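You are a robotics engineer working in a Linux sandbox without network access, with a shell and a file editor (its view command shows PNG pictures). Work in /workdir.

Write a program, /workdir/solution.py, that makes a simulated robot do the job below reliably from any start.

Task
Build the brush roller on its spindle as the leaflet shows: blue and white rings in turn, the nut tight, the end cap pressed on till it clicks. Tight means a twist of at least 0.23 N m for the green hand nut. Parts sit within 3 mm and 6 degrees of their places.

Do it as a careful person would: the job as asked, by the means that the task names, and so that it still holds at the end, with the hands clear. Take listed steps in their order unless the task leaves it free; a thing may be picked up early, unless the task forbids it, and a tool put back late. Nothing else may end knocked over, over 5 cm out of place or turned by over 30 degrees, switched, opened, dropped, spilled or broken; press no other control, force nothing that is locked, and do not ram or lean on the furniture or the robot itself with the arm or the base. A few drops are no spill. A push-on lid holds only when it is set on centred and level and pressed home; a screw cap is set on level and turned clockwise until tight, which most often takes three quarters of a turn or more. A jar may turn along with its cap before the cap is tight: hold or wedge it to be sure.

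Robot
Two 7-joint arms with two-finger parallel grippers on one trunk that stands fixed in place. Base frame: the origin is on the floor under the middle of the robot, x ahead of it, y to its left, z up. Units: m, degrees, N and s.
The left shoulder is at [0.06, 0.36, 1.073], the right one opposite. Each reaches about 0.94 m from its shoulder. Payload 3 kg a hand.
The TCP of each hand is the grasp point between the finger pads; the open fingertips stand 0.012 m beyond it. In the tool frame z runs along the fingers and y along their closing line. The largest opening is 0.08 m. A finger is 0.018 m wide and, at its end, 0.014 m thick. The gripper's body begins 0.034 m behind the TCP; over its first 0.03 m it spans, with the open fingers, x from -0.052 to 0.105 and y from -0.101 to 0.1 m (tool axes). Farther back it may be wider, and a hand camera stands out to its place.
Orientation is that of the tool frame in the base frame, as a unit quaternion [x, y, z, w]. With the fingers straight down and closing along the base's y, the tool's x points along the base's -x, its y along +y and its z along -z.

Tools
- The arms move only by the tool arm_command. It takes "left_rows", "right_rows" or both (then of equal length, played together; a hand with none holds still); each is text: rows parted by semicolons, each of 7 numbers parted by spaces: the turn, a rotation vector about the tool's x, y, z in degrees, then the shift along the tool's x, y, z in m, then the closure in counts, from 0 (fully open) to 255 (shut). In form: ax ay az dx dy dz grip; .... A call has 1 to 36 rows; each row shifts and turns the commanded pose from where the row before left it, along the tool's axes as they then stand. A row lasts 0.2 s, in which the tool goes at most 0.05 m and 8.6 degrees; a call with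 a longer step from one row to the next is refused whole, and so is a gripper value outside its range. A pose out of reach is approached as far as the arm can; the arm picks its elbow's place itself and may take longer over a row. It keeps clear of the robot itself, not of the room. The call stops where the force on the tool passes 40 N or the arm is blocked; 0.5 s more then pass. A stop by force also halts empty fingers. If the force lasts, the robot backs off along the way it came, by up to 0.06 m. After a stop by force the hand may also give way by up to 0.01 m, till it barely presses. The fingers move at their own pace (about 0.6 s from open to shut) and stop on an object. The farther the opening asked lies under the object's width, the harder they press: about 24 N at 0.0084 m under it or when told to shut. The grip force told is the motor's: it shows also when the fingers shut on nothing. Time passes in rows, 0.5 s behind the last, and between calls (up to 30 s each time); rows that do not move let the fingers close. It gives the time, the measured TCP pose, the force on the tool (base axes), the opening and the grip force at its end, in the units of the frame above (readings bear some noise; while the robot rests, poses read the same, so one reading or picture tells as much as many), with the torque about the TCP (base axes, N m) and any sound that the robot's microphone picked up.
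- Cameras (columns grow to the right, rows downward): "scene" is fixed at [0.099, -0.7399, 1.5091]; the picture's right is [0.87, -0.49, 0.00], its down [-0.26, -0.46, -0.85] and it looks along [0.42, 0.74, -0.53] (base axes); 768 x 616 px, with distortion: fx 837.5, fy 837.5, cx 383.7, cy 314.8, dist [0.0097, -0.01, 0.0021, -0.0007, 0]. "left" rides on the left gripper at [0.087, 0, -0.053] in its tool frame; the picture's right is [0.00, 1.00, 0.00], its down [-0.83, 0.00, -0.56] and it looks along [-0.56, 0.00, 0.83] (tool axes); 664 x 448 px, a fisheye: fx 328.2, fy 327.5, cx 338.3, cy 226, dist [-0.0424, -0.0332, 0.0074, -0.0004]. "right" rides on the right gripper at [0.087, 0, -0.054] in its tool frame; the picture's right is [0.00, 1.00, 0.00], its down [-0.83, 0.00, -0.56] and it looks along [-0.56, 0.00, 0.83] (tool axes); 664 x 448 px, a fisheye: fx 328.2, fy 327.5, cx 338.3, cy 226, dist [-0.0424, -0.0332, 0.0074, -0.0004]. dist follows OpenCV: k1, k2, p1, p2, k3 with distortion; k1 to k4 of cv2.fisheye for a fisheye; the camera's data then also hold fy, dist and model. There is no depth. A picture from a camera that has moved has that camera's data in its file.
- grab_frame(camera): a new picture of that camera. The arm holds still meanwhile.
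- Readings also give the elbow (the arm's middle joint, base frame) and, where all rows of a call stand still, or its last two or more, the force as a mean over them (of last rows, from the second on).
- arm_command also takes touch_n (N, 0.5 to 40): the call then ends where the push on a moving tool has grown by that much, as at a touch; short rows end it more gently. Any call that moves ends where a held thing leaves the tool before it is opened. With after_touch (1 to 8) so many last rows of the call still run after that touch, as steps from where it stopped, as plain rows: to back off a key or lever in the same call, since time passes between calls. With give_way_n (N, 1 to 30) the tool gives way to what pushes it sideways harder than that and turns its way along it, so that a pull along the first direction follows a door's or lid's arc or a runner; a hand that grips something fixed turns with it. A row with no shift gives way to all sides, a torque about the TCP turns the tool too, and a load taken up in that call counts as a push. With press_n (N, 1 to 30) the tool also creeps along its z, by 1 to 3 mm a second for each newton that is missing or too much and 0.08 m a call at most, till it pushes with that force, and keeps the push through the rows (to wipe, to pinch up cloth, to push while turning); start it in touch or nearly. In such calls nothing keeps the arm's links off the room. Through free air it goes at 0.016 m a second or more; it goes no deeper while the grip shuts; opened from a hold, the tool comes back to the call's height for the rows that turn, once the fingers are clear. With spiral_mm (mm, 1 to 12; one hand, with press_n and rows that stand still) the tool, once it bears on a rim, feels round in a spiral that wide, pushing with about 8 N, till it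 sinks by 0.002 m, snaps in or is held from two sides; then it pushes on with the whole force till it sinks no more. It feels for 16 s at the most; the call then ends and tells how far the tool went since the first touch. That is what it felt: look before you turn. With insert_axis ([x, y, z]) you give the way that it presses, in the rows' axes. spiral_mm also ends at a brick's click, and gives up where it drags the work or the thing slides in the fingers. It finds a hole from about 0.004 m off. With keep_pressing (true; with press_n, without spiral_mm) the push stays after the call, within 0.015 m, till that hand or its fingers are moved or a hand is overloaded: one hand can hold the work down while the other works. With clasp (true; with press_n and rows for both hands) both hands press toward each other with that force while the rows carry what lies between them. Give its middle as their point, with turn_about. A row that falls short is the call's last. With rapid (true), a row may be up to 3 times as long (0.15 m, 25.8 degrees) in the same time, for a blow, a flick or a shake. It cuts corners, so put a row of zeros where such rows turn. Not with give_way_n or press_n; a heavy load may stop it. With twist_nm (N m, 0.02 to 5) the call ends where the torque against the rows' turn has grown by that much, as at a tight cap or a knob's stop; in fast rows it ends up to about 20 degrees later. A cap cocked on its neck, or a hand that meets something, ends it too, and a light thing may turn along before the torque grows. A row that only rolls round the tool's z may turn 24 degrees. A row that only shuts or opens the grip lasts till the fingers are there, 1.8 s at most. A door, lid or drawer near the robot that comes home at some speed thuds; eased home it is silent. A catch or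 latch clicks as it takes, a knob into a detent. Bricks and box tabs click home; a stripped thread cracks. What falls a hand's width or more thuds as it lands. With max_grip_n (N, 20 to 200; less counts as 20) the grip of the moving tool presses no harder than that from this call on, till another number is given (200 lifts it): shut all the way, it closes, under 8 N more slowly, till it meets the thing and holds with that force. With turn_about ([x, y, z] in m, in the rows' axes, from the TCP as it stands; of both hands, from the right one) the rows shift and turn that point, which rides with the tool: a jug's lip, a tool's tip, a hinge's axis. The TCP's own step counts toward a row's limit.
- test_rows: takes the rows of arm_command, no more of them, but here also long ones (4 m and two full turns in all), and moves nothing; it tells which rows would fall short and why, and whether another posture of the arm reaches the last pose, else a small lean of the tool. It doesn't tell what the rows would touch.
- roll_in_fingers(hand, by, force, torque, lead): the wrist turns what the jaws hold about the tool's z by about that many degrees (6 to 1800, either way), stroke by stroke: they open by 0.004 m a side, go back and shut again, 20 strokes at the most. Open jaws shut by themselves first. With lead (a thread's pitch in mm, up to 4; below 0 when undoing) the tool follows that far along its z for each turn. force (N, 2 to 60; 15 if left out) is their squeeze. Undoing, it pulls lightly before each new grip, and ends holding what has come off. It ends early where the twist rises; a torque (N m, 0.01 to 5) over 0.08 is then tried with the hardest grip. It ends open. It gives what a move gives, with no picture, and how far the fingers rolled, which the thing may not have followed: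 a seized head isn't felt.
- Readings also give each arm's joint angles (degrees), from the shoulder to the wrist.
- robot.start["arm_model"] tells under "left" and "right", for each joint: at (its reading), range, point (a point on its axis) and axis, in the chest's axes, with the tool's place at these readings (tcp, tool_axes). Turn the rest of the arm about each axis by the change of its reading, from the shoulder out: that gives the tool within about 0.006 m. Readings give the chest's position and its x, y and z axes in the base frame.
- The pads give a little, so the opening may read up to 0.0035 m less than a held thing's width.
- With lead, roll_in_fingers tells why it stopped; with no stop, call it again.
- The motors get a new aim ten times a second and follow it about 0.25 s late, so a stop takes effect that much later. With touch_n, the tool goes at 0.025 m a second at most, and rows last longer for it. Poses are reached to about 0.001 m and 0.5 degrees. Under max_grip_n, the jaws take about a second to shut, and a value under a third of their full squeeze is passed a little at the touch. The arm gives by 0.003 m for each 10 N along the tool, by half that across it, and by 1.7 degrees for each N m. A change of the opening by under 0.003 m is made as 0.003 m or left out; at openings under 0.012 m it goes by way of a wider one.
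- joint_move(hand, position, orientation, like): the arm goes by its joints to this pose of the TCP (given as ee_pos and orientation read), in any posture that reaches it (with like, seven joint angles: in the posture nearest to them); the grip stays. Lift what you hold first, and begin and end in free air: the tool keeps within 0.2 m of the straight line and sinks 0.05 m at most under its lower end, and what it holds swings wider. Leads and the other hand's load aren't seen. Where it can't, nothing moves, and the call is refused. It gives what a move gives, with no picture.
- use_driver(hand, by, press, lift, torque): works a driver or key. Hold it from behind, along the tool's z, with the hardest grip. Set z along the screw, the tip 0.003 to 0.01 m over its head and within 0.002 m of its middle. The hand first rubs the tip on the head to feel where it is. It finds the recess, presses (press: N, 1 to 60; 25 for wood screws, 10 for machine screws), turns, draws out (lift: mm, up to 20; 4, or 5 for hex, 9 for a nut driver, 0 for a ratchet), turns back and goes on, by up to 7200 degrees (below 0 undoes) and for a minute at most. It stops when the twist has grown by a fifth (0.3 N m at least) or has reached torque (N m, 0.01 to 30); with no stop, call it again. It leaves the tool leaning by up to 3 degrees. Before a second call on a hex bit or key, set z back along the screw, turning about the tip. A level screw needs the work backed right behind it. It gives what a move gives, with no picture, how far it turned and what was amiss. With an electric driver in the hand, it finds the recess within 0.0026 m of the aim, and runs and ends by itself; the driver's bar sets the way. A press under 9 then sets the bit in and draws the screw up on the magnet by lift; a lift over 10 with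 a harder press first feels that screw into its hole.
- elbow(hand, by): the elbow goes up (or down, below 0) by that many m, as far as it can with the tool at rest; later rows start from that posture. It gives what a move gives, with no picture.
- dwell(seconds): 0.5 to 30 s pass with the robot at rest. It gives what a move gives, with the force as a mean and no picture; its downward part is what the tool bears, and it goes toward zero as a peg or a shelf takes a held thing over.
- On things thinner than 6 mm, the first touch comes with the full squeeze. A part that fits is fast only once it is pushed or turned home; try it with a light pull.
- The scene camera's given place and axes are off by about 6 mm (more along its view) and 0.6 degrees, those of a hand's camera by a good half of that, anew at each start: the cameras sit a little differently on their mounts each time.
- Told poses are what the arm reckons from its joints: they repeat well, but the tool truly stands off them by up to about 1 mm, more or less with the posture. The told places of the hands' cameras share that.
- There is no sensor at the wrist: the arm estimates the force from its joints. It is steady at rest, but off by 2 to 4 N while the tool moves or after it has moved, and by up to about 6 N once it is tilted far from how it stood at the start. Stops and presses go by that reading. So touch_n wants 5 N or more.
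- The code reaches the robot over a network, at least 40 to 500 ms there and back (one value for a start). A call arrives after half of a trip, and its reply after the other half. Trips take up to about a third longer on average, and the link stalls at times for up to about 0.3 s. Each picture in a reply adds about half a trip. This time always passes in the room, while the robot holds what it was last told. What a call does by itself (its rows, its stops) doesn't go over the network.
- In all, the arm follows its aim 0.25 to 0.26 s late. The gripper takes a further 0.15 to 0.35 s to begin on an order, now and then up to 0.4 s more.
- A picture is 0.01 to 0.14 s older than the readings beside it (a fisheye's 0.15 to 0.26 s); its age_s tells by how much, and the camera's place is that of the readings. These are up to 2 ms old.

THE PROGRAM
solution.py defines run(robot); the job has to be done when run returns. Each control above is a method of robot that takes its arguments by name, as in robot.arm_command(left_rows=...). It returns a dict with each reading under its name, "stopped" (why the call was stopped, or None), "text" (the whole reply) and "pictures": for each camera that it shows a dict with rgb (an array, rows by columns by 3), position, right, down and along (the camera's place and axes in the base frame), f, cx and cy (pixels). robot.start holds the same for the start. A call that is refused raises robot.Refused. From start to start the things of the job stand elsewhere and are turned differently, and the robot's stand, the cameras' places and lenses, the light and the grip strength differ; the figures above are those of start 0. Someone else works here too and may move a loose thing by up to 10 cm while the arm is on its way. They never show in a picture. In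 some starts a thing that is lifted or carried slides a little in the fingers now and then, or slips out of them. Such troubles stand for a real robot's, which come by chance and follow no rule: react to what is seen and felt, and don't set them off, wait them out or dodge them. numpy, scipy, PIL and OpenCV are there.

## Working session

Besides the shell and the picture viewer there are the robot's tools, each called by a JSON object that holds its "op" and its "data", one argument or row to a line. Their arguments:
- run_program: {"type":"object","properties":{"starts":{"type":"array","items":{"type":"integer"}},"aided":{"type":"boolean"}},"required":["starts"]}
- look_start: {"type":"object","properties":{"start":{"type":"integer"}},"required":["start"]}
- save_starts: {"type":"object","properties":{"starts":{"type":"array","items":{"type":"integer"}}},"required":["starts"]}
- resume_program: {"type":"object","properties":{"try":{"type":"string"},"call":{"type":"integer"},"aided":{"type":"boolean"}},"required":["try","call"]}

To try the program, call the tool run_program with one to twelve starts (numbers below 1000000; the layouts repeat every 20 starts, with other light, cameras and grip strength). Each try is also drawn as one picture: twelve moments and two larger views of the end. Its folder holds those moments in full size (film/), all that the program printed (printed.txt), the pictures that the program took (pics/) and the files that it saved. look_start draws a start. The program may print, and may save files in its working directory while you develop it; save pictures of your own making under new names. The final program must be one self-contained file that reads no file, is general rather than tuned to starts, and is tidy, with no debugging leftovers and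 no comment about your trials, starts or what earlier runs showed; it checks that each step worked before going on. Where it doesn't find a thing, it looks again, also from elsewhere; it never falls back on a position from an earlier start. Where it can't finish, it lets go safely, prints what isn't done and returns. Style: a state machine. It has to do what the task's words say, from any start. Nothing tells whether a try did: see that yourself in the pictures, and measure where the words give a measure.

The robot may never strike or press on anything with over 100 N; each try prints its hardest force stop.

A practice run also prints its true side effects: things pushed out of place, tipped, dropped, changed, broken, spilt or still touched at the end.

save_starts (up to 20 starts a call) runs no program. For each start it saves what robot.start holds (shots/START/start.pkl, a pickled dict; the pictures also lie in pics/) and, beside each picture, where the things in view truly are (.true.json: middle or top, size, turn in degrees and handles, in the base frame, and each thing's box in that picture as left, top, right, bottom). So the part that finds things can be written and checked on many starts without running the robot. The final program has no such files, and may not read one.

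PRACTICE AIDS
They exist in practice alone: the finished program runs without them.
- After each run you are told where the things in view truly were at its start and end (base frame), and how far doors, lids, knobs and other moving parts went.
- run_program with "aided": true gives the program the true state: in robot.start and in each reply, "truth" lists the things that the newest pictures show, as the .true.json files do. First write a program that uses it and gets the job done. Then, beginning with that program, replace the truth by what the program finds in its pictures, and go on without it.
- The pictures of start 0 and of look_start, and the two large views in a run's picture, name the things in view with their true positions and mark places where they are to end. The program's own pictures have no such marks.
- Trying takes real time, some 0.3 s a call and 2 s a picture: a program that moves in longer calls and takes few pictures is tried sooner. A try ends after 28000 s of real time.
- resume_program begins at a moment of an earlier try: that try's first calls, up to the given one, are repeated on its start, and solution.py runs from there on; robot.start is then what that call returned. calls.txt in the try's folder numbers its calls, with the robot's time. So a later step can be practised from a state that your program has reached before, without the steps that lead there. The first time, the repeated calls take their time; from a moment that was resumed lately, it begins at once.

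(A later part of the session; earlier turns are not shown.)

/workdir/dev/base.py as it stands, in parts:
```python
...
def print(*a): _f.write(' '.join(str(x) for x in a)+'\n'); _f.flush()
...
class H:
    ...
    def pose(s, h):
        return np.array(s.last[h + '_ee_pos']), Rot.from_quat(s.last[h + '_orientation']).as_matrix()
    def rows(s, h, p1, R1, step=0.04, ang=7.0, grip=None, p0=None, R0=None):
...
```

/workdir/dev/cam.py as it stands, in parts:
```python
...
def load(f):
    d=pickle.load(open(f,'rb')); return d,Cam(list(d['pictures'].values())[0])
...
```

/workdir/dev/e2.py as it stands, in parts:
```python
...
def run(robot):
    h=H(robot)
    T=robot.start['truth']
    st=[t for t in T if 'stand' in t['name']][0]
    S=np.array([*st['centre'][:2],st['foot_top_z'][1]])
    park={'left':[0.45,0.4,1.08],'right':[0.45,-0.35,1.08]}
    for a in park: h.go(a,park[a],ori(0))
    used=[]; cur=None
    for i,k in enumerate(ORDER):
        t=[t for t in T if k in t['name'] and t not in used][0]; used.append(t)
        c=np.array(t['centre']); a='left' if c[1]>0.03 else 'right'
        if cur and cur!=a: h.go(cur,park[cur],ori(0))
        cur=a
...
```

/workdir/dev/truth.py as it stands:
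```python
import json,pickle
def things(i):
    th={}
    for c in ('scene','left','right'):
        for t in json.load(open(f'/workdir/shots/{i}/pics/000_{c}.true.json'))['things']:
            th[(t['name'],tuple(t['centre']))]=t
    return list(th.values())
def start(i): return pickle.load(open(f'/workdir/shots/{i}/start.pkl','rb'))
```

View /workdir/dev/v.png

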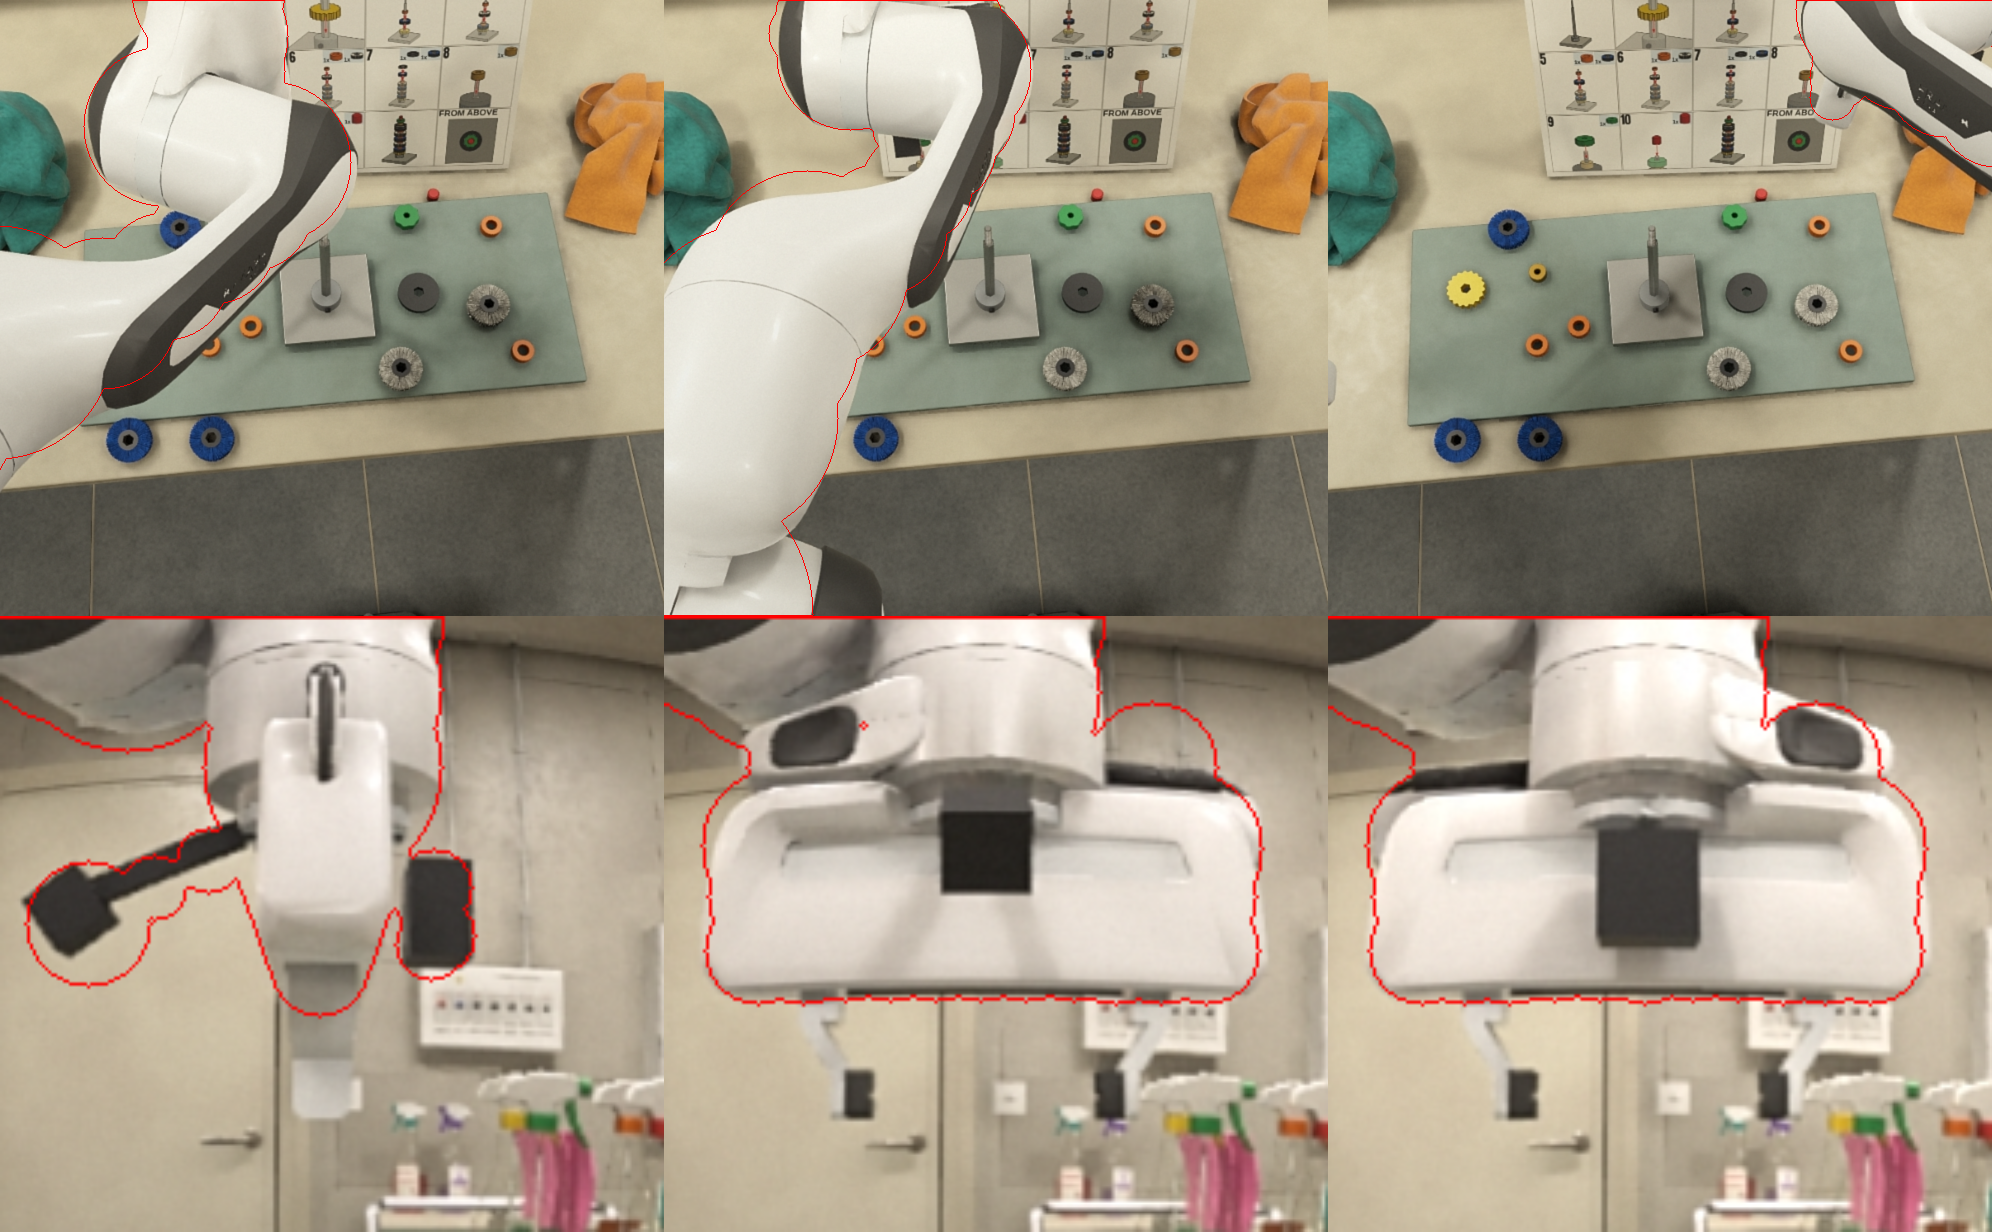

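```bash
mkdir -p /workdir/dev/src; cd /workdir/dev/src; cat > a_head.py <<'E'
"""Builds the brush roller on its spindle.

A state machine: survey the table with the hand cameras, then for each part in the
leaflet's order find it, grasp it, thread it on the spindle, fasten it and check it.
Lengths are metres, angles degrees, poses are in the robot's base frame.
"""
from collections import namedtuple
from dataclasses import dataclass, field, replace

import cv2
import numpy as np
from scipy.optimize import least_squares
from scipy.spatial import cKDTree
from scipy.spatial.transform import Rotation

# ---------------------------------------------------------------- the kit

Shape = namedtuple("Shape", "label radius height bore keyed")
SHAPES = {
    "cog": Shape("yellow drive cog", 0.0255, 0.012, 0.0063, True),
    "blue": Shape("blue brush ring", 0.0275, 0.016, 0.0063, True),
    "white": Shape("white brush ring", 0.0275, 0.016, 0.0063, True),
    "spacer": Shape("orange spacer", 0.0143, 0.012, 0.0076, False),
    "disc": Shape("black guard disc", 0.0275, 0.009, 0.0063, True),
    "bush": Shape("brass bush", 0.012, 0.012, 0.0043, False),
    "nut": Shape("green hand nut", 0.018, 0.015, 0.004, False),
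    "cap": Shape("red end cap", 0.0085, 0.015, 0.0, False),
}
ORDER = ("cog", "blue", "spacer", "white", "spacer", "blue", "spacer", "white",
         "spacer", "blue", "disc", "bush", "nut", "cap")

BOARD_HALF = np.array([0.14, 0.33])
BOARD_THICKNESS = 0.010
PLATE_HALF = 0.06
PLATE_TOP, COLLAR_TOP, SHOULDER, TIP = 0.012, 0.036, 0.187, 0.223  # over the stand's foot
COLLAR_RADIUS, SHAFT_FLATS, STUD_RADIUS = 0.018, 0.006, 0.004

# ---------------------------------------------------------------- the gripper

FINGERTIP, PALM, FINGER_HALF, FINGER_THICKNESS, MAX_OPENING = 0.012, 0.034, 0.009, 0.014, 0.08

UP = np.array([0.0, 0.0, 1.0])
FINGERS_DOWN = np.diag([-1.0, 1.0, -1.0])


# ---------------------------------------------------------------- geometry

def unit(v):
    v = np.asarray(v, float)
    return v / (np.linalg.norm(v, axis=-1, keepdims=True) + 1e-12)


def turn(rotvec):
    return cv2.Rodrigues(np.asarray(rotvec, float).reshape(3, 1))[0]


def rotvec(R):
    return Rotation.from_matrix(R).as_rotvec()


def about_z(degrees):
    return turn(UP * np.radians(degrees))


def swing(a, b):
    """The shortest rotation that takes direction a to direction b."""
    axis = np.cross(a, b)
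    if np.linalg.norm(axis) < 1e-9 and a @ b < 0:
        axis = np.cross(a, [0.6, 0.8, 0.1])
    return turn(unit(axis) * np.arccos(np.clip(a @ b, -1, 1)))


def angle(a, b):
    return float(np.degrees(np.arccos(np.clip(unit(a) @ unit(b), -1, 1))))


def wrap(degrees, period=360.0):
    return (degrees + period / 2) % period - period / 2


def bearing(v):
    return float(np.degrees(np.arctan2(v[1], v[0])))


def pointing_down(yaw, lean=0.0):
    """Tool axes with the fingers down; a positive lean raises the camera's side."""
    return about_z(yaw) @ FINGERS_DOWN @ turn([0, np.radians(lean), 0])


def between(pose_a, pose_b, step, step_degrees):
    """Poses along the straight way from a to b, without a itself."""
    (pa, Ra), (pb, Rb) = pose_a, pose_b
    w = rotvec(Ra.T @ Rb)
    n = int(max(1, np.ceil(np.linalg.norm(pb - pa) / step),
                np.ceil(np.degrees(np.linalg.norm(w)) / step_degrees)))
    return [(pa + (pb - pa) * i / n, Ra @ turn(w * i / n)) for i in range(1, n + 1)]


@dataclass(eq=False)
class Part:
    """A part's pose: the third column of axes is its axis, the first points at a bore's corner."""
    kind: str
    centre: np.ndarray
    axes: np.ndarray = field(default_factory=lambda: np.eye(3))
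    quality: float = 0.0

    @property
    def shape(self):
        return SHAPES[self.kind]

    @property
    def axis(self):
        return self.axes[:, 2]

    @property
    def half_rise(self):
        """Half of its extent in height."""
        upright = abs(self.axis[2])
        return self.shape.height / 2 * upright + self.shape.radius * np.sqrt(max(0, 1 - upright ** 2))

    def seen_from(self, p, R):
        return replace(self, centre=R.T @ (self.centre - p), axes=R.T @ self.axes)

    def carried_to(self, p, R):
        return replace(self, centre=p + R @ self.centre, axes=R @ self.axes)


@dataclass
class Stand:
    """The spindle stand; yaw points at a corner of the hexagonal shaft."""
    foot: np.ndarray
    yaw: float

    def at(self, height):
        return self.foot + UP * height


E
cat > c_motion.py <<'E'
# ---------------------------------------------------------------- the room and the arms

def hand_spheres():
    """Spheres (x, y, z, radius) in the tool frame that cover the gripper's body and the wrist."""
    s = [(0, y, -0.054, 0.021) for y in np.linspace(-0.083, 0.083, 11)]
    s += [(0, y, z, 0.029) for y in np.linspace(-0.076, 0.076, 7) for z in (-0.075, -0.095)]
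    s += [(0, y, -0.128, 0.028) for y in (-0.065, 0.065)]
    s += [(-0.041, y, z, 0.015) for y in (-0.01, 0.01) for z in (-0.056, -0.075)]
    s += [(0.09, 0, -0.067, 0.022), (0.065, 0, -0.079, 0.012), (0.044, 0, -0.089, 0.012)]
    s += [(0, 0, z, r) for z, r in ((-0.125, 0.046), (-0.16, 0.048), (-0.2, 0.052), (-0.245, 0.052))]
    return np.array(s, float)


def finger_spheres(opening):
    inner, outer = opening / 2, opening / 2 + FINGER_THICKNESS
    s = [(x, side * y, z, 0) for side in (-1, 1) for x in (-FINGER_HALF, 0, FINGER_HALF)
         for y in (inner, (inner + outer) / 2, outer) for z in (FINGERTIP, 0.003, -0.006)]
    s += [(0, side * (inner + 0.016), -0.022, 0.012) for side in (-1, 1)]
    return np.array(s, float)


def placed(spheres, p, R):
    return np.c_[spheres[:, :3] @ R.T + p, spheres[:, 3]]


def prism_distance(sideways, above):
    """Signed distance to a body that reaches down for ever, from its distances in plan and height."""
    return np.hypot(np.maximum(sideways, 0), np.maximum(above, 0)) + np.minimum(np.maximum(sideways, above), 0)


def rectangle_distance(points, centre, yaw, half):
    d = np.abs(((points - centre) @ about_z(yaw))[:, :2]) - half
    return prism_distance(d[:, 0], d[:, 1])


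class Room:
    """What is known of the table and the things on it."""
    BODY = hand_spheres() + [0, 0, 0, 0.003]

    def __init__(self):
        self.stand = None
        self.board = None  # a Stand too: the middle of its top, and its yaw
        self.parts = []
        self.clutter = None  # tree of points on the leaflet and the towels
        self.stack = COLLAR_TOP

    @property
    def table(self):
        return self.board.foot[2] - BOARD_THICKNESS

    @property
    def safe_height(self):
        return self.stand.foot[2] + TIP + 0.09

    def outside_board(self, points):
        return rectangle_distance(np.atleast_2d(points), self.board.foot, self.board.yaw, BOARD_HALF)

    def floor_under(self, point):
        if rectangle_distance(point[None], self.stand.foot, self.stand.yaw, PLATE_HALF)[0] < 0:
            return self.stand.foot[2] + PLATE_TOP
        return self.board.foot[2] if self.outside_board(point)[0] < 0 else self.table

    def clearance(self, spheres, ignore=None, spindle=True):
        """Each sphere's room to the surfaces and, with safety margins taken off, to the things."""
        points, radius = spheres[:, :3], spheres[:, 3]
        z, foot = points[:, 2], self.stand.foot
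        surfaces = np.minimum(z - self.table, prism_distance(self.outside_board(points) - 0.002, z - self.board.foot[2]))
        plate = rectangle_distance(points, foot, self.stand.yaw, PLATE_HALF)
        surfaces = np.minimum(surfaces, prism_distance(plate - 0.003, z - foot[2] - PLATE_TOP))
        things = np.full(len(points), 1.0)
        if spindle:
            off_axis = np.linalg.norm(points[:, :2] - foot[:2], axis=1)
            things = np.minimum(prism_distance(off_axis - SHAFT_FLATS, z - foot[2] - TIP) - 0.014,
                                prism_distance(off_axis - 0.028, z - foot[2] - self.stack) - 0.006)
        for part in self.parts:
            if part is not ignore:
                sideways = np.linalg.norm(points[:, :2] - part.centre[:2], axis=1) - part.shape.radius
                things = np.minimum(things, prism_distance(sideways, z - part.centre[2] - part.half_rise) - 0.003)
        if self.clutter is not None:
            things = np.minimum(things, self.clutter.query(points, distance_upper_bound=0.15)[0] - 0.012)
        return surfaces - radius, things - radius

    def hand_clearance(self, p, R, opening, ignore=None):
        surfaces, things = self.clearance(placed(np.vstack([self.BODY, finger_spheres(opening)]), p, R), ignore)
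        return surfaces.min(), things.min()


class Arm:
    """The kinematics of one arm; it follows a path as the controller does, with the least joint motion."""
    FOREARM = ((0, 0, 0.055), (0, 0.04, 0.055), (0, 0.08, 0.055), (0.05, 0.085, 0.044), (0.09, 0.08, 0.04),
               (0.13, 0.07, 0.04), (0.17, 0.055, 0.043), (0.21, 0.02, 0.06), (0.26, 0, 0.06), (0.31, 0, 0.06))

    def __init__(self, start, name):
        model = start["arm_model"][name]
        chest, origin = np.array(start["chest axes"]).T, np.array(start["chest position"])
        self.side = 1 if name == "left" else -1
        self.zero = np.radians(model["at"])
        self.limits = np.radians(model["range"])
        self.points = np.array(model["point"]) @ chest.T + origin
        self.axes = unit(np.array(model["axis"]) @ chest.T)
        self.tool = chest @ model["tcp"] + origin, Rotation.from_matrix(chest @ np.array(model["tool_axes"]).T).as_matrix()
        self.shoulder = self.points[0]

    def forward(self, q):
        R, t = np.eye(3), np.zeros(3)
        points, axes = np.empty((7, 3)), np.empty((7, 3))
        for i in range(7):
            points[i], axes[i] = R @ self.points[i] + t, R @ self.axes[i]
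            R = R @ turn(self.axes[i] * (q[i] - self.zero[i]))
            t = points[i] - R @ self.points[i]
        return R @ self.tool[0] + t, R @ self.tool[1], points, axes

    def solve(self, q, p, R, elbow_out=None, rounds=6):
        """Joint angles near q for a pose, None if out of reach; elbow_out leans the elbow away from the trunk."""
        for _ in range(rounds):
            p0, R0, points, axes = self.forward(q)
            J = np.vstack([np.cross(axes, p0 - points).T, axes.T])
            error = np.r_[p - p0, cv2.Rodrigues(R @ R0.T)[0].ravel()]
            if elbow_out is not None:
                J = np.vstack([J, np.r_[np.cross(axes[:3], axes[3])[:, 2], np.zeros(4)]])
                error = np.r_[error, -self.side * np.sin(np.radians(elbow_out)) - axes[3, 2]]
            if np.abs(error).max() < 1e-3:
                margin = np.radians([8, 8, 8, 16, 8, 8, 10])
                return q if np.all((q > self.limits[:, 0] + margin) & (q < self.limits[:, 1] - margin)) else None
            step = J.T @ np.linalg.solve(J @ J.T + 1e-4 * np.eye(len(J)), error)
            q = q + step * min(1.0, 0.5 / np.abs(step).max())
        return None

    def posture(self, p, R, elbow_out=0.0):
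        """The plain elbow-up posture for a pose."""
        if np.linalg.norm(p - R[:, 2] * 0.207 - self.shoulder) > 0.805:
            return None
        q = np.radians([-self.side * bearing(p - self.shoulder), 25, 0, 100, 0, 55, 0])
        _, R0, _, axes = self.forward(q)
        x = swing(R[:, 2], R0[:, 2]) @ R[:, 0]
        roll = np.degrees(np.arctan2(np.cross(R0[:, 0], x) @ axes[6], R0[:, 0] @ x))
        middle = np.degrees(self.limits[6].mean())
        q[6] = np.radians(middle + wrap(roll - middle))
        return self.solve(q, p, R, elbow_out, rounds=25)

    def spheres(self, q):
        _, _, points, axes = self.forward(q)
        back, inward = self.side * axes[4], -self.side * axes[5]
        return np.array([[*(points[4] + back * b + inward * i), r] for b, i, r in self.FOREARM] + [[*points[3], 0.08]])

    def follow(self, q, poses, room, opening, ignore=None, spindle=True):
        """The joint angles at the end of a path through the poses, None if it is out of reach or not clear."""
        here = self.forward(q)[:2]
        gripper = np.vstack([room.BODY, finger_spheres(opening)])
        for goal in poses:
            for p, R in between(here, goal, 0.025, 10):
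                q = self.solve(q, p, R)
                if q is None:
                    return None
                surfaces, things = room.clearance(np.vstack([placed(gripper, p, R), self.spheres(q)]), ignore, spindle)
                if surfaces.min() < -0.001 or things.min() < -0.001:
                    return None
            here = goal
        return q


class Hand:
    """One arm with its gripper and camera, as the job commands it."""

    def __init__(self, robot, name):
        self.robot, self.name = robot, name
        self.arm = Arm(robot.start, name)
        self.closure = 0
        self.mount = np.zeros(6)  # the camera's shift and turn on its mount
        self.read(robot.start)

    def read(self, reply):
        self.p = np.array(reply[self.name + "_ee_pos"], float)
        self.R = Rotation.from_quat(reply[self.name + "_orientation"]).as_matrix()
        self.q = np.radians(reply[self.name + "_joint angles"])
        self.width = reply[self.name + "_width"]
        self.force = np.array(reply[self.name + "_force"], float)
        self.moment = np.array(reply[self.name + "_moment"], float)
        self.stopped, self.text = reply.get("stopped"), reply.get("text", "")
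        return not self.stopped

    def send(self, rows, **options):
        """Plays rows of six numbers; True if nothing stopped them."""
        for first in range(0, len(rows), 36):
            text = "; ".join(" ".join(f"{v:.6f}" for v in row) + f" {self.closure}" for row in rows[first:first + 36])
            if not self.read(self.robot.arm_command(**{self.name + "_rows": text}, **options)):
                return False
        return True

    def travel(self, poses, step=0.04, step_degrees=7.5, **options):
        rows, (p, R) = [], (self.p, self.R)
        for goal in poses:
            for p1, R1 in between((p, R), goal, step, step_degrees):
                rows.append([*np.degrees(rotvec(R.T @ R1)), *(R.T @ (p1 - p))])
                p, R = p1, R1
        return self.send(rows, **options)

    def move(self, p, R=None, **options):
        return self.travel([(np.asarray(p, float), self.R if R is None else R)], **options)

    def settle(self, p, R, tolerance=0.0003):
        """Moves to a pose and trims the arm's own error away."""
        for _ in range(4):
            if not self.move(p, R, step=0.02):
                return False
            if np.linalg.norm(self.p - p) < tolerance:
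                break
        return True

    def jump(self, p, R, q):
        """Goes by the joints to a pose high over the table, in the posture q."""
        try:
            return self.read(self.robot.joint_move(
                hand=self.name, position=[float(v) for v in p], like=[float(v) for v in np.degrees(q)],
                orientation=[float(v) for v in Rotation.from_matrix(R).as_quat()]))
        except self.robot.Refused:
            return self.move(p, R)

    def set_opening(self, opening):
        self.closure = int(np.clip(round(255 * (1 - opening / MAX_OPENING)), 0, 255))

    def jaws(self, opening, **options):
        self.set_opening(opening)
        return self.send([np.zeros(6)], **options)

    def look(self):
        picture = self.robot.grab_frame(camera=self.name)["pictures"][self.name]
        return View(picture, self.mount, (self.p, self.R), self.width)


Grasp = namedtuple("Grasp", "hand p R opening axis way q_hover")
LOOK_HEIGHTS = (0.09, 0.035)


def grasp_poses(part, room):
    """Tool poses that take the part across its diameter with the hand clear, each with a cost."""
    shape = part.shape
    axis = part.axis if part.axis[2] > 0 else -part.axis
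    tilt = swing(UP, axis)
    found = []
    for lean in (0, -8, 10, -15, 20, 30, 40):
        slant = np.sin(np.radians(lean))
        for yaw in range(-180, 180, 10):
            R = tilt @ pointing_down(yaw, lean)
            pad = part.centre - R[:, 2] * (FINGERTIP - 0.004)
            tip_height = (pad + R[:, 2] * FINGERTIP - part.centre) @ axis + shape.height / 2 - FINGER_HALF * abs(slant)
            for play, rise in ((0.008, 0.0015), (0.005, 0.0015), (0.008, 0.003), (0.005, 0.0045), (0.003, 0.003)):
                p, opening = pad + axis * (rise - tip_height), 2 * (shape.radius + play)
                surfaces, things = room.hand_clearance(p, R, opening, part)
                if surfaces > 0.0005 and things > 0:
                    cost = (abs(lean) / (6 if lean < 0 else 10) + angle(-R[:, 2], UP) / 15 + 600 * (0.008 - play)
                            + 700 * (rise - 0.0015) + 150 * max(0, 0.012 - things))
                    found.append((cost, yaw, p, R, opening))
                    break
    return axis, found


def plan_grasp(part, hands, room, avoid=()):
    """The easiest grasp with a clear way down to it from a hover; avoid lists tool axes that failed."""
    axis, poses = grasp_poses(part, room)
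    options = []
    for cost, yaw, p, R, opening in poses:
        cost += sum(3 for other in avoid if np.degrees(np.linalg.norm(rotvec(other.T @ R))) < 25)
        for hand in hands:
            across = max(0, -hand.arm.side * (part.centre[1] - room.stand.foot[1]))
            twist = abs(wrap(yaw - bearing(p - hand.arm.shoulder)))
            for elbow_out in (0, 20, 38):
                options.append((cost + 15 * across + twist / 90 + elbow_out / 25, hand, p, R, opening, elbow_out))
    options.sort(key=lambda option: option[0])
    for _, hand, p, R, opening, elbow_out in options[:1500]:
        arm = hand.arm
        q = arm.posture(p, R, elbow_out)
        if q is None or room.clearance(arm.spheres(q))[1].min() < 0:
            continue
        way = [(p + axis * LOOK_HEIGHTS[1], R), (p + axis * LOOK_HEIGHTS[1] + UP * (LOOK_HEIGHTS[0] - LOOK_HEIGHTS[1]), R)]
        q = arm.follow(q, way, room, opening, part)
        if q is None:
            continue
        for pull_in in (0.0, 0.04, 0.08):
            hover = way[-1][0] + pull_in * unit((arm.shoulder - p) * [1, 1, 0])
            hover[2] = room.safe_height
            q_hover = arm.follow(q, [(hover, R)], room, opening, part)
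            if q_hover is not None:
                return Grasp(hand, p, R, opening, axis, [(hover, R)] + way[::-1], q_hover)
    return None


E
cd ..; cat > t_plan.py <<'E'
import time
from truth import *
exec(open('src/a_head.py').read()); exec(open('src/c_motion.py').read())
def kind(n): return [k for k in SHAPES if k in n.replace('brush','')][0]
def room_from_truth(T):
    r=Room(); st=[t for t in T if 'stand' in t['name']][0]
    r.stand=Stand(np.array([*st['centre'][:2],st['foot_top_z'][0]]),wrap(st['yaw']+30,60)); r.board=Stand(r.stand.foot.copy(),0.0)
    for t in T:
        if 'stand' in t['name'] or 'board' in t['name'] or 'towel' in t['name']: continue
        c=np.array(t['centre']); ax=about_z(t['yaw']+30)
        if t['tilt']:
            d=c-r.board.foot; o=np.abs(d[:2])-BOARD_HALF; i=np.argmax(o); e=np.zeros(3); e[i]=np.sign(d[i]); a=np.radians(t['tilt'])
            ax=swing(UP,UP*np.cos(a)+e*np.sin(a))@ax
        r.parts.append(Part(kind(t['name']),c,ax))
    g=np.mgrid[0:0.3:0.01,-0.2:0.2:0.01].reshape(2,-1)
    r.clutter=cKDTree(r.stand.foot+np.c_[0.18+g[0]*0.55,g[1],g[0]*0.83])
    return r
if __name__=='__main__':
  class Rb: pass
  for i in range(20):
    rb=Rb(); rb.start=start(i); hands=[Hand(rb,'left'),Hand(rb,'right')]; r=room_from_truth(things(i)); out=[]; t=time.time()
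    for k in ORDER:
        p=[p for p in r.parts if p.kind==k][0]
        g=plan_grasp(p,hands,r); r.parts.remove(p); r.stack+=p.shape.height
        if g is None: out.append(f'{k}:NONE'); continue
        lean=np.degrees(np.arcsin(g.R[:,0]@g.axis)); el=np.degrees(np.arcsin(g.hand.arm.forward(g.q_hover)[3][3,2]))
        if abs(lean)>1 or abs(el)>10 or p.axis[2]<0.99: out.append(f"{k}{'T' if p.axis[2]<0.99 else ''}:{g.hand.name[0]},y{bearing(-g.R[:,0]):.0f},l{lean:.0f},e{el:.0f}")
    print(i,f'{time.time()-t:.0f}s',' '.join(out),flush=True)
E
python3 t_plan.py
```

```text
0 2s spacer:NONE bush:l,y-0,l0,e-37
1 2s blueT:l,y60,l-8,e0 spacerT:l,y78,l-0,e2 cap:r,y20,l-15,e38
2 2s cap:r,y-180,l20,e1
3 3s cog:l,y-20,l0,e-35 blueT:l,y69,l-0,e1 spacerT:l,y-20,l20,e3 nut:r,y10,l-8,e37
4 2s cogT:l,y-21,l0,e-14 blueT:l,y-0,l0,e7 bush:l,y-30,l-8,e-37
5 2s cog:l,y-10,l0,e-36 nut:r,y10,l0,e37
6 2s white:NONE spacer:l,y-20,l-8,e-20
7 2s cog:l,y-10,l0,e-19 cap:l,y50,l30,e-0
8 2s spacer:r,y20,l-8,e19
9 2s blueT:l,y-10,l10,e3 nut:r,y-0,l0,e19 cap:r,y-180,l30,e8
10 2s bushT:l,y-90,l0,e2 cap:r,y10,l-15,e-0
11 2s cogT:l,y-0,l10,e0 spacer:l,y-20,l0,e-19 nut:NONE cap:r,y-180,l30,e8
12 2s blueT:l,y-20,l0,e9 spacerT:l,y77,l-0,e1 blue:l,y-20,l0,e-37 nut:r,y-0,l0,e17
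13 2s cap:r,y10,l0,e36
14 2s blueT:l,y-20,l0,e11 nut:r,y20,l0,e36
15 2s spacerT:l,y-20,l10,e5
16 2s blueT:l,y20,l10,e-2 spacer:r,y10,l-15,e18 blueT:l,y10,l0,e11 bush:l,y-0,l-8,e-36
17 2s blue:l,y-10,l-8,e-37 cap:NONE
18 2s cog:l,y-20,l0,e-19 blueT:l,y-10,l10,e3 nut:r,y10,l-8,e36
19 2s blueT:l,y10,l0,e11 spacer:l,y-10,l-15,e-38 nut:r,y-170,l20,e21 cap:r,y-180,l30,e5
```

```bash
cd /workdir/dev
cat > src/b_view.py <<'E'
# ---------------------------------------------------------------- pictures

class View:
    """A hand camera's picture with its fisheye model and its corrected pose."""

    def __init__(self, picture, mount, tool, opening):
        self.rgb = np.asarray(picture["rgb"])
        self.focal = np.array([picture["f"], picture["fy"]], float)
        self.middle = np.array([picture["cx"], picture["cy"]], float)
        self.dist = np.array(picture["dist"], float)
        told = Rotation.from_matrix(np.array([picture["right"], picture["down"], picture["along"]]).T).as_matrix()
        self.told = np.array(picture["position"], float), told
        self.tool, self.opening = tool, opening
        self.remount(mount)

    def remount(self, mount):
        self.origin = self.told[0] + self.told[1] @ mount[:3]
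        self.R = self.told[1] @ turn(mount[3:])

    def _stretch(self, theta):
        t, k = theta * theta, self.dist
        return 1 + t * (k[0] + t * (k[1] + t * (k[2] + t * k[3])))

    def project(self, points):
        q = (points - self.origin) @ self.R
        r = np.hypot(q[..., 0], q[..., 1]) + 1e-12
        theta = np.minimum(np.arctan2(r, q[..., 2]), 1.5)
        return q[..., :2] * (theta * self._stretch(theta) / r)[..., None] * self.focal + self.middle

    def local_rays(self, pixels):
        m = (np.asarray(pixels, float) - self.middle) / self.focal
        bent = np.linalg.norm(m, axis=-1) + 1e-12
        theta = bent
        for _ in range(12):
            theta = bent / self._stretch(theta)
        return np.concatenate([m * (np.sin(theta) / bent)[..., None], np.cos(theta)[..., None]], -1)

    def rays(self, pixels):
        return self.local_rays(pixels) @ self.R.T


E
cat > rec.py <<'E'
import pickle as _pk, os as _os
class Recorder:
    """dev only: wraps the robot, logs calls, saves pictures with truth"""
    def __init__(s,robot):
        s._r=robot; s.start=robot.start; s.Refused=robot.Refused; s.last=robot.start; s.n=0; s.tag=''; s.truth=robot.start.get('truth')
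        s.f=open('log.txt','w'); s.pk=open('views.pk','wb')
        _pk.dump({k:v for k,v in robot.start.items() if k!='pictures'},open('start.pk','wb'))
    def log(s,*a): s.f.write(' '.join(str(x) for x in a)+'\n'); s.f.flush()
    def __getattr__(s,name):
        fn=getattr(s._r,name)
        def call(**kw):
            s.n+=1
            try: L=fn(**kw)
            except s.Refused as e:
                s.log(f'#{s.n} {name} REFUSED {e}'); raise
            if name=='grab_frame':
                h=kw['camera']; s.truth=L.get('truth'); pic={k:v for k,v in L['pictures'][h].items() if k!='rgb'}
                rec=dict(n=s.n,tag=s.tag,hand=h,pic=pic,truth=s.truth)
                if h!='scene': rec.update(p=s.last[h+'_ee_pos'],quat=s.last[h+'_orientation'],width=s.last[h+'_width'])
                _pk.dump(rec,s.pk); s.pk.flush(); s.log(f'#{s.n} look {h[0]} {s.tag}')
            elif 't' in L:
                s.last=L; h=kw.get('hand') or ('left' if 'left_rows' in kw else 'right' if 'right_rows' in kw else 'left')
                e=Rotation.from_matrix(Rotation.from_quat(L[h+'_orientation']).as_matrix()@FINGERS_DOWN.T).as_euler('ZYX',degrees=True)
                o={k:(np.round(v,3).tolist() if not isinstance(v,str) else v) for k,v in kw.items() if 'rows' not in k and k not in('hand','like','position','orientation')}
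                x=[l for l in L['text'].split('\n') if not l.startswith(('left_','right_','t:','chest','hardest','stops so','stopped')) and 'joints allow' not in l]
                s.log(f"#{s.n} {L['t']:.0f}s {h[0]} {name[:4] if name!='arm_command' else ''}{o or ''} p={L[h+'_ee_pos']} e={e.round(1).tolist()} F={L[h+'_force']} Mz={L[h+'_moment'][2]} w={L[h+'_width']}",('STOP '+L['stopped'].split('):')[-1].split(';')[0]) if L['stopped'] else '',x or '')
            return L
        return call
E
cat > e4.py <<'E'
def run(robot):
    robot=Recorder(robot)
    hands=[Hand(robot,'left'),Hand(robot,'right')]
    park=lambda h:(np.array([0.45,0.035+0.45*h.arm.side,1.1]),pointing_down(0))
    for h in hands: h.move(h.p*[1,1,0]+[0,0,1.1]); h.move(*park(h))
    robot.tag='survey'
    for h in hands:
        s=h.arm.side
        for x,y,z,yaw,lean in ((0.50,0.24,1.08,0,10),(0.64,0.26,1.06,75,10),(0.68,0.24,1.06,0,0),(0.64,0.2,1.06,-80,10),(0.60,0.10,1.06,-10,-25),(0.56,0.06,1.08,-10,20)):
            h.move(np.array([x,0.035+y*s,z]),pointing_down(yaw*s,lean))
            if yaw==-80:
                robot.tag='early'; h.look(); robot.tag='survey'
            h.send([np.zeros(6)]); h.look()
        h.move(*park(h))
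E
cat src/a_head.py src/b_view.py src/c_motion.py rec.py e4.py > ../solution.py
```

```text
(no output)
```

{"op": "run_program", "data": {
  "starts": [20,26,31,37]
}}

```text
start 20: the program ran to its end; ended at 65 s after 44 calls; force stops 0; side effects: none; picture: runs/006_start20/film.png
truly, at the start (base frame, m): yellow drive cog middle [0.801, 0.379, 0.756], turned 88.0 degrees; stiff blue brush ring middle [0.569, 0.275, 0.758], turned -74.0 degrees; orange spacer middle [0.734, 0.416, 0.756], turned -76.0 degrees; soft white brush ring middle [0.584, 0.07, 0.758], turned -168.0 degrees; orange spacer middle [0.524, 0.378, 0.746], turned -8.0 degrees; stiff blue brush ring middle [0.69, 0.26, 0.758], turned -90.0 degrees; orange spacer middle [0.807, 0.085, 0.756], turned -121.0 degrees; soft white brush ring middle [0.581, -0.098, 0.758], turned -22.0 degrees; orange spacer middle [0.784, -0.053, 0.756], turned 80.0 degrees; stiff blue brush ring middle [0.606, 0.378, 0.758], turned -23.0 degrees; black guard disc middle [0.717, -0.057, 0.754], turned 115.0 degrees; brass bush middle [0.825, 0.258, 0.756], turned -131.0 degrees; green hand nut middle [0.775, 0.01, 0.757], turned -90.0 degrees; red end cap middle [0.699, -0.136, 0.757], turned 104.0 degrees; spindle stand middle [0.69, 0.135, 0.861], turned -90.0 degrees; scrubber roller kit board middle [0.69, 0.135, 0.745], turned -90.0 degrees
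truly, at the end (base frame, m): yellow drive cog middle [0.801, 0.379, 0.756], turned 88.0 degrees; stiff blue brush ring middle [0.569, 0.275, 0.758], turned -74.0 degrees; orange spacer middle [0.734, 0.416, 0.756], turned -76.0 degrees; soft white brush ring middle [0.584, 0.07, 0.758], turned -168.0 degrees; orange spacer middle [0.524, 0.378, 0.746], turned -8.0 degrees; stiff blue brush ring middle [0.69, 0.26, 0.758], turned -90.0 degrees; orange spacer middle [0.807, 0.085, 0.756], turned -121.0 degrees; soft white brush ring middle [0.581, -0.098, 0.758], turned -22.0 degrees; orange spacer middle [0.784, -0.053, 0.756], turned 80.0 degrees; stiff blue brush ring middle [0.606, 0.378, 0.758], turned -23.0 degrees; black guard disc middle [0.717, -0.057, 0.754], turned 115.0 degrees; brass bush middle [0.825, 0.258, 0.756], turned -131.0 degrees; green hand nut middle [0.775, 0.01, 0.757], turned -90.0 degrees; red end cap middle [0.699, -0.136, 0.757], turned 104.0 degrees

start 26: the program ran to its end; ended at 57 s after 44 calls; force stops 0; side effects: none; picture: runs/006_start26/film.png
truly, at the start (base frame, m): yellow drive cog middle [0.66, 0.271, 0.756], turned -79.0 degrees; stiff blue brush ring middle [0.546, 0.219, 0.758], turned 14.0 degrees; orange spacer middle [0.474, 0.103, 0.746], turned -113.0 degrees; soft white brush ring middle [0.747, -0.016, 0.758], turned -12.0 degrees; orange spacer middle [0.774, 0.063, 0.756], turned -94.0 degrees; stiff blue brush ring middle [0.736, 0.236, 0.758], turned 171.0 degrees; orange spacer middle [0.552, -0.305, 0.756], turned -90.0 degrees; soft white brush ring middle [0.546, -0.185, 0.758], turned -81.0 degrees; orange spacer middle [0.664, -0.115, 0.756], turned 55.0 degrees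; stiff blue brush ring middle [0.563, 0.107, 0.758], turned 142.0 degrees; black guard disc middle [0.746, -0.193, 0.754], turned 130.0 degrees; brass bush middle [0.711, 0.146, 0.756], turned -147.0 degrees; green hand nut middle [0.662, -0.204, 0.757], turned -114.0 degrees; red end cap middle [0.57, -0.112, 0.757], turned -101.0 degrees; spindle stand middle [0.64, -0.015, 0.861], turned -90.0 degrees; scrubber roller kit board middle [0.64, -0.015, 0.745], turned -90.0 degrees
truly, at the end (base frame, m): yellow drive cog middle [0.66, 0.271, 0.756], turned -79.0 degrees; stiff blue brush ring middle [0.546, 0.219, 0.758], turned 14.0 degrees; orange spacer middle [0.474, 0.103, 0.746], turned -113.0 degrees; soft white brush ring middle [0.747, -0.016, 0.758], turned -12.0 degrees; orange spacer middle [0.774, 0.063, 0.756], turned -94.0 degrees; stiff blue brush ring middle [0.736, 0.236, 0.758], turned 171.0 degrees; orange spacer middle [0.552, -0.305, 0.756], turned -90.0 degrees; soft white brush ring middle [0.546, -0.185, 0.758], turned -81.0 degrees; orange spacer middle [0.664, -0.115, 0.756], turned 55.0 degrees; stiff blue brush ring middle [0.563, 0.107, 0.758], turned 142.0 degrees; black guard disc middle [0.746, -0.193, 0.754], turned 130.0 degrees; brass bush middle [0.711, 0.146, 0.756], turned -147.0 degrees; green hand nut middle [0.662, -0.204, 0.757], turned -114.0 degrees; red end cap middle [0.57, -0.112, 0.757], turned -101.0 degrees

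start 31: the program ran to its end; ended at 54 s after 44 calls; force stops 0; side effects: none; picture: runs/006_start31/film.png
truly, at the start (base frame, m): yellow drive cog middle [0.479, 0.348, 0.751], turned 1.0 degrees; stiff blue brush ring middle [0.683, 0.358, 0.758], turned 171.0 degrees; orange spacer middle [0.514, 0.281, 0.756], turned -44.0 degrees; soft white brush ring middle [0.687, -0.249, 0.758], turned -139.0 degrees; orange spacer middle [0.76, 0.135, 0.756], turned 68.0 degrees; stiff blue brush ring middle [0.758, 0.269, 0.758], turned 177.0 degrees; orange spacer middle [0.73, -0.139, 0.756], turned 70.0 degrees; soft white brush ring middle [0.568, -0.123, 0.758], turned 32.0 degrees; orange spacer middle [0.544, 0.0, 0.756], turned 31.0 degrees; stiff blue brush ring middle [0.676, 0.268, 0.758], turned -5.0 degrees; black guard disc middle [0.658, -0.104, 0.754], turned 16.0 degrees; brass bush middle [0.551, 0.166, 0.756], turned 53.0 degrees; green hand nut middle [0.76, 0.039, 0.757], turned 148.0 degrees; red end cap middle [0.789, -0.11, 0.747], turned 129.0 degrees; spindle stand middle [0.64, 0.035, 0.861], turned -90.0 degrees; scrubber roller kit board middle [0.64, 0.035, 0.745], turned -90.0 degrees
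truly, at the end (base frame, m): yellow drive cog middle [0.479, 0.348, 0.751], turned 1.0 degrees; stiff blue brush ring middle [0.683, 0.358, 0.758], turned 171.0 degrees; orange spacer middle [0.514, 0.281, 0.756], turned -44.0 degrees; soft white brush ring middle [0.687, -0.249, 0.758], turned -139.0 degrees; orange spacer middle [0.76, 0.135, 0.756], turned 68.0 degrees; stiff blue brush ring middle [0.758, 0.269, 0.758], turned 177.0 degrees; orange spacer middle [0.73, -0.139, 0.756], turned 70.0 degrees; soft white brush ring middle [0.568, -0.123, 0.758], turned 32.0 degrees; orange spacer middle [0.544, 0.0, 0.756], turned 31.0 degrees; stiff blue brush ring middle [0.676, 0.268, 0.758], turned -5.0 degrees; black guard disc middle [0.658, -0.104, 0.754], turned 16.0 degrees; brass bush middle [0.551, 0.166, 0.756], turned 53.0 degrees; green hand nut middle [0.76, 0.039, 0.757], turned 148.0 degrees; red end cap middle [0.789, -0.11, 0.747], turned 129.0 degrees

start 37: the program ran to its end; ended at 53 s after 44 calls; force stops 0; side effects: none; picture: runs/006_start37/film.png
truly, at the start (base frame, m): yellow drive cog middle [0.555, 0.179, 0.756], turned -155.0 degrees; stiff blue brush ring middle [0.642, 0.334, 0.758], turned -26.0 degrees; orange spacer middle [0.713, 0.316, 0.756], turned 70.0 degrees; soft white brush ring middle [0.584, 0.076, 0.758], turned -171.0 degrees; orange spacer middle [0.724, 0.385, 0.756], turned -96.0 degrees; stiff blue brush ring middle [0.803, 0.156, 0.758], turned -94.0 degrees; orange spacer middle [0.789, -0.151, 0.756], turned -169.0 degrees; soft white brush ring middle [0.628, -0.147, 0.758], turned 2.0 degrees; orange spacer middle [0.732, -0.194, 0.756], turned -42.0 degrees; stiff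 blue brush ring middle [0.801, 0.307, 0.758], turned 95.0 degrees; black guard disc middle [0.674, -0.047, 0.754], turned -91.0 degrees; brass bush middle [0.739, 0.26, 0.756], turned -58.0 degrees; green hand nut middle [0.706, -0.115, 0.757], turned -1.0 degrees; red end cap middle [0.793, 0.039, 0.757], turned 136.0 degrees; spindle stand middle [0.69, 0.085, 0.861], turned -90.0 degrees; scrubber roller kit board middle [0.69, 0.085, 0.745], turned -90.0 degrees
truly, at the end (base frame, m): yellow drive cog middle [0.555, 0.179, 0.756], turned -155.0 degrees; stiff blue brush ring middle [0.642, 0.334, 0.758], turned -26.0 degrees; orange spacer middle [0.713, 0.316, 0.756], turned 70.0 degrees; soft white brush ring middle [0.584, 0.076, 0.758], turned -171.0 degrees; orange spacer middle [0.724, 0.385, 0.756], turned -96.0 degrees; stiff blue brush ring middle [0.803, 0.156, 0.758], turned -94.0 degrees; orange spacer middle [0.789, -0.151, 0.756], turned -169.0 degrees; soft white brush ring middle [0.628, -0.147, 0.758], turned 2.0 degrees; orange spacer middle [0.732, -0.194, 0.756], turned -42.0 degrees; stiff blue brush ring middle [0.801, 0.307, 0.758], turned 95.0 degrees; black guard disc middle [0.674, -0.047, 0.754], turned -91.0 degrees; brass bush middle [0.739, 0.26, 0.756], turned -58.0 degrees; green hand nut middle [0.706, -0.115, 0.757], turned -1.0 degrees; red end cap middle [0.793, 0.039, 0.757], turned 136.0 degrees
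```

```bash
cd /workdir/dev; cat > data.py <<'E'
import glob,pickle,os,time,sys
from truth import *
_src=os.path.dirname(os.path.abspath(__file__))+'/src/'
for _f in sorted(glob.glob(_src+'*.py')): exec(compile(open(_f).read(),_f,'exec'))
np.set_printoptions(precision=4,suppress=True,linewidth=170)
def kind(n): return [k for k in SHAPES if k in n.replace('brush','')][0]
def recs(run):
    out=[]
    with open(f'{run}/views.pk','rb') as g:
        while True:
            try: out.append(pickle.load(g))
            except EOFError: break
    fs=sorted(glob.glob(f'{run}/pics/*.png'),key=lambda f:int(os.path.basename(f).split('_')[0]))
    fs=[f for f in fs if not os.path.basename(f).startswith('000')]
    for r,f in zip(out,fs[len(fs)-len(out):] if len(fs)>len(out) else fs): r['file']=f
    return [r for r in out if 'file' in r]
def view(r,mount=np.zeros(6)):
    pic=dict(r['pic'],rgb=cv2.imread(r['file'])[...,::-1].copy())
    return View(pic,mount,(np.array(r['p']),Rotation.from_quat(r['quat']).as_matrix()),r['width'])
def layout(run): return int(run.rstrip('/').split('start')[-1])%20
def save(ims,cols=3,f='/workdir/dev/v.png'):
    ims=[np.clip(i,0,255).astype(np.uint8) for i in ims]; ims=[i if i.ndim==3 else cv2.cvtColor(i,cv2.COLOR_GRAY2RGB) for i in ims]
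    while len(ims)%cols: ims.append(np.zeros_like(ims[0]))
    cv2.imwrite(f,np.vstack([np.hstack(ims[i:i+cols]) for i in range(0,len(ims),cols)])[...,::-1])
E
python3 -c "
from data import *
R=recs('../runs/006_start31')
save([cv2.resize(view(r).rgb,None,fx=0.75,fy=0.75,interpolation=cv2.INTER_AREA) for r in R if r['tag']=='survey'],4)
for run in sorted(glob.glob('../runs/006_*')):
    R=recs(run)
    for a,b in zip(R,R[1:]):
        if a['tag']=='early':
            g=[cv2.cvtColor(view(x).rgb,cv2.COLOR_RGB2GRAY) for x in (a,b)]
            pts=cv2.goodFeaturesToTrack(g[0][:300],100,0.05,8); q,st,_=cv2.calcOpticalFlowPyrLK(g[0],g[1],pts,None)
            va,vb=view(a),view(b); P=va.origin+va.rays(pts[:,0])*0.4
            print(run,a['pic']['age_s'],np.median(np.linalg.norm(q[:,0]-vb.project(P),axis=1)).round(2),np.linalg.norm(va.origin-vb.origin).round(4))
"
```

```text
../runs/006_start20 0.184 0.36 0.0001
../runs/006_start20 0.203 0.47 0.0001
../runs/006_start26 0.203 0.55 0.0002
../runs/006_start26 0.194 0.32 0.0002
../runs/006_start31 0.182 0.65 0.0002
../runs/006_start31 0.235 0.95 0.0003
../runs/006_start37 0.204 0.7 0.0001
../runs/006_start37 0.197 0.97 0.0002
```

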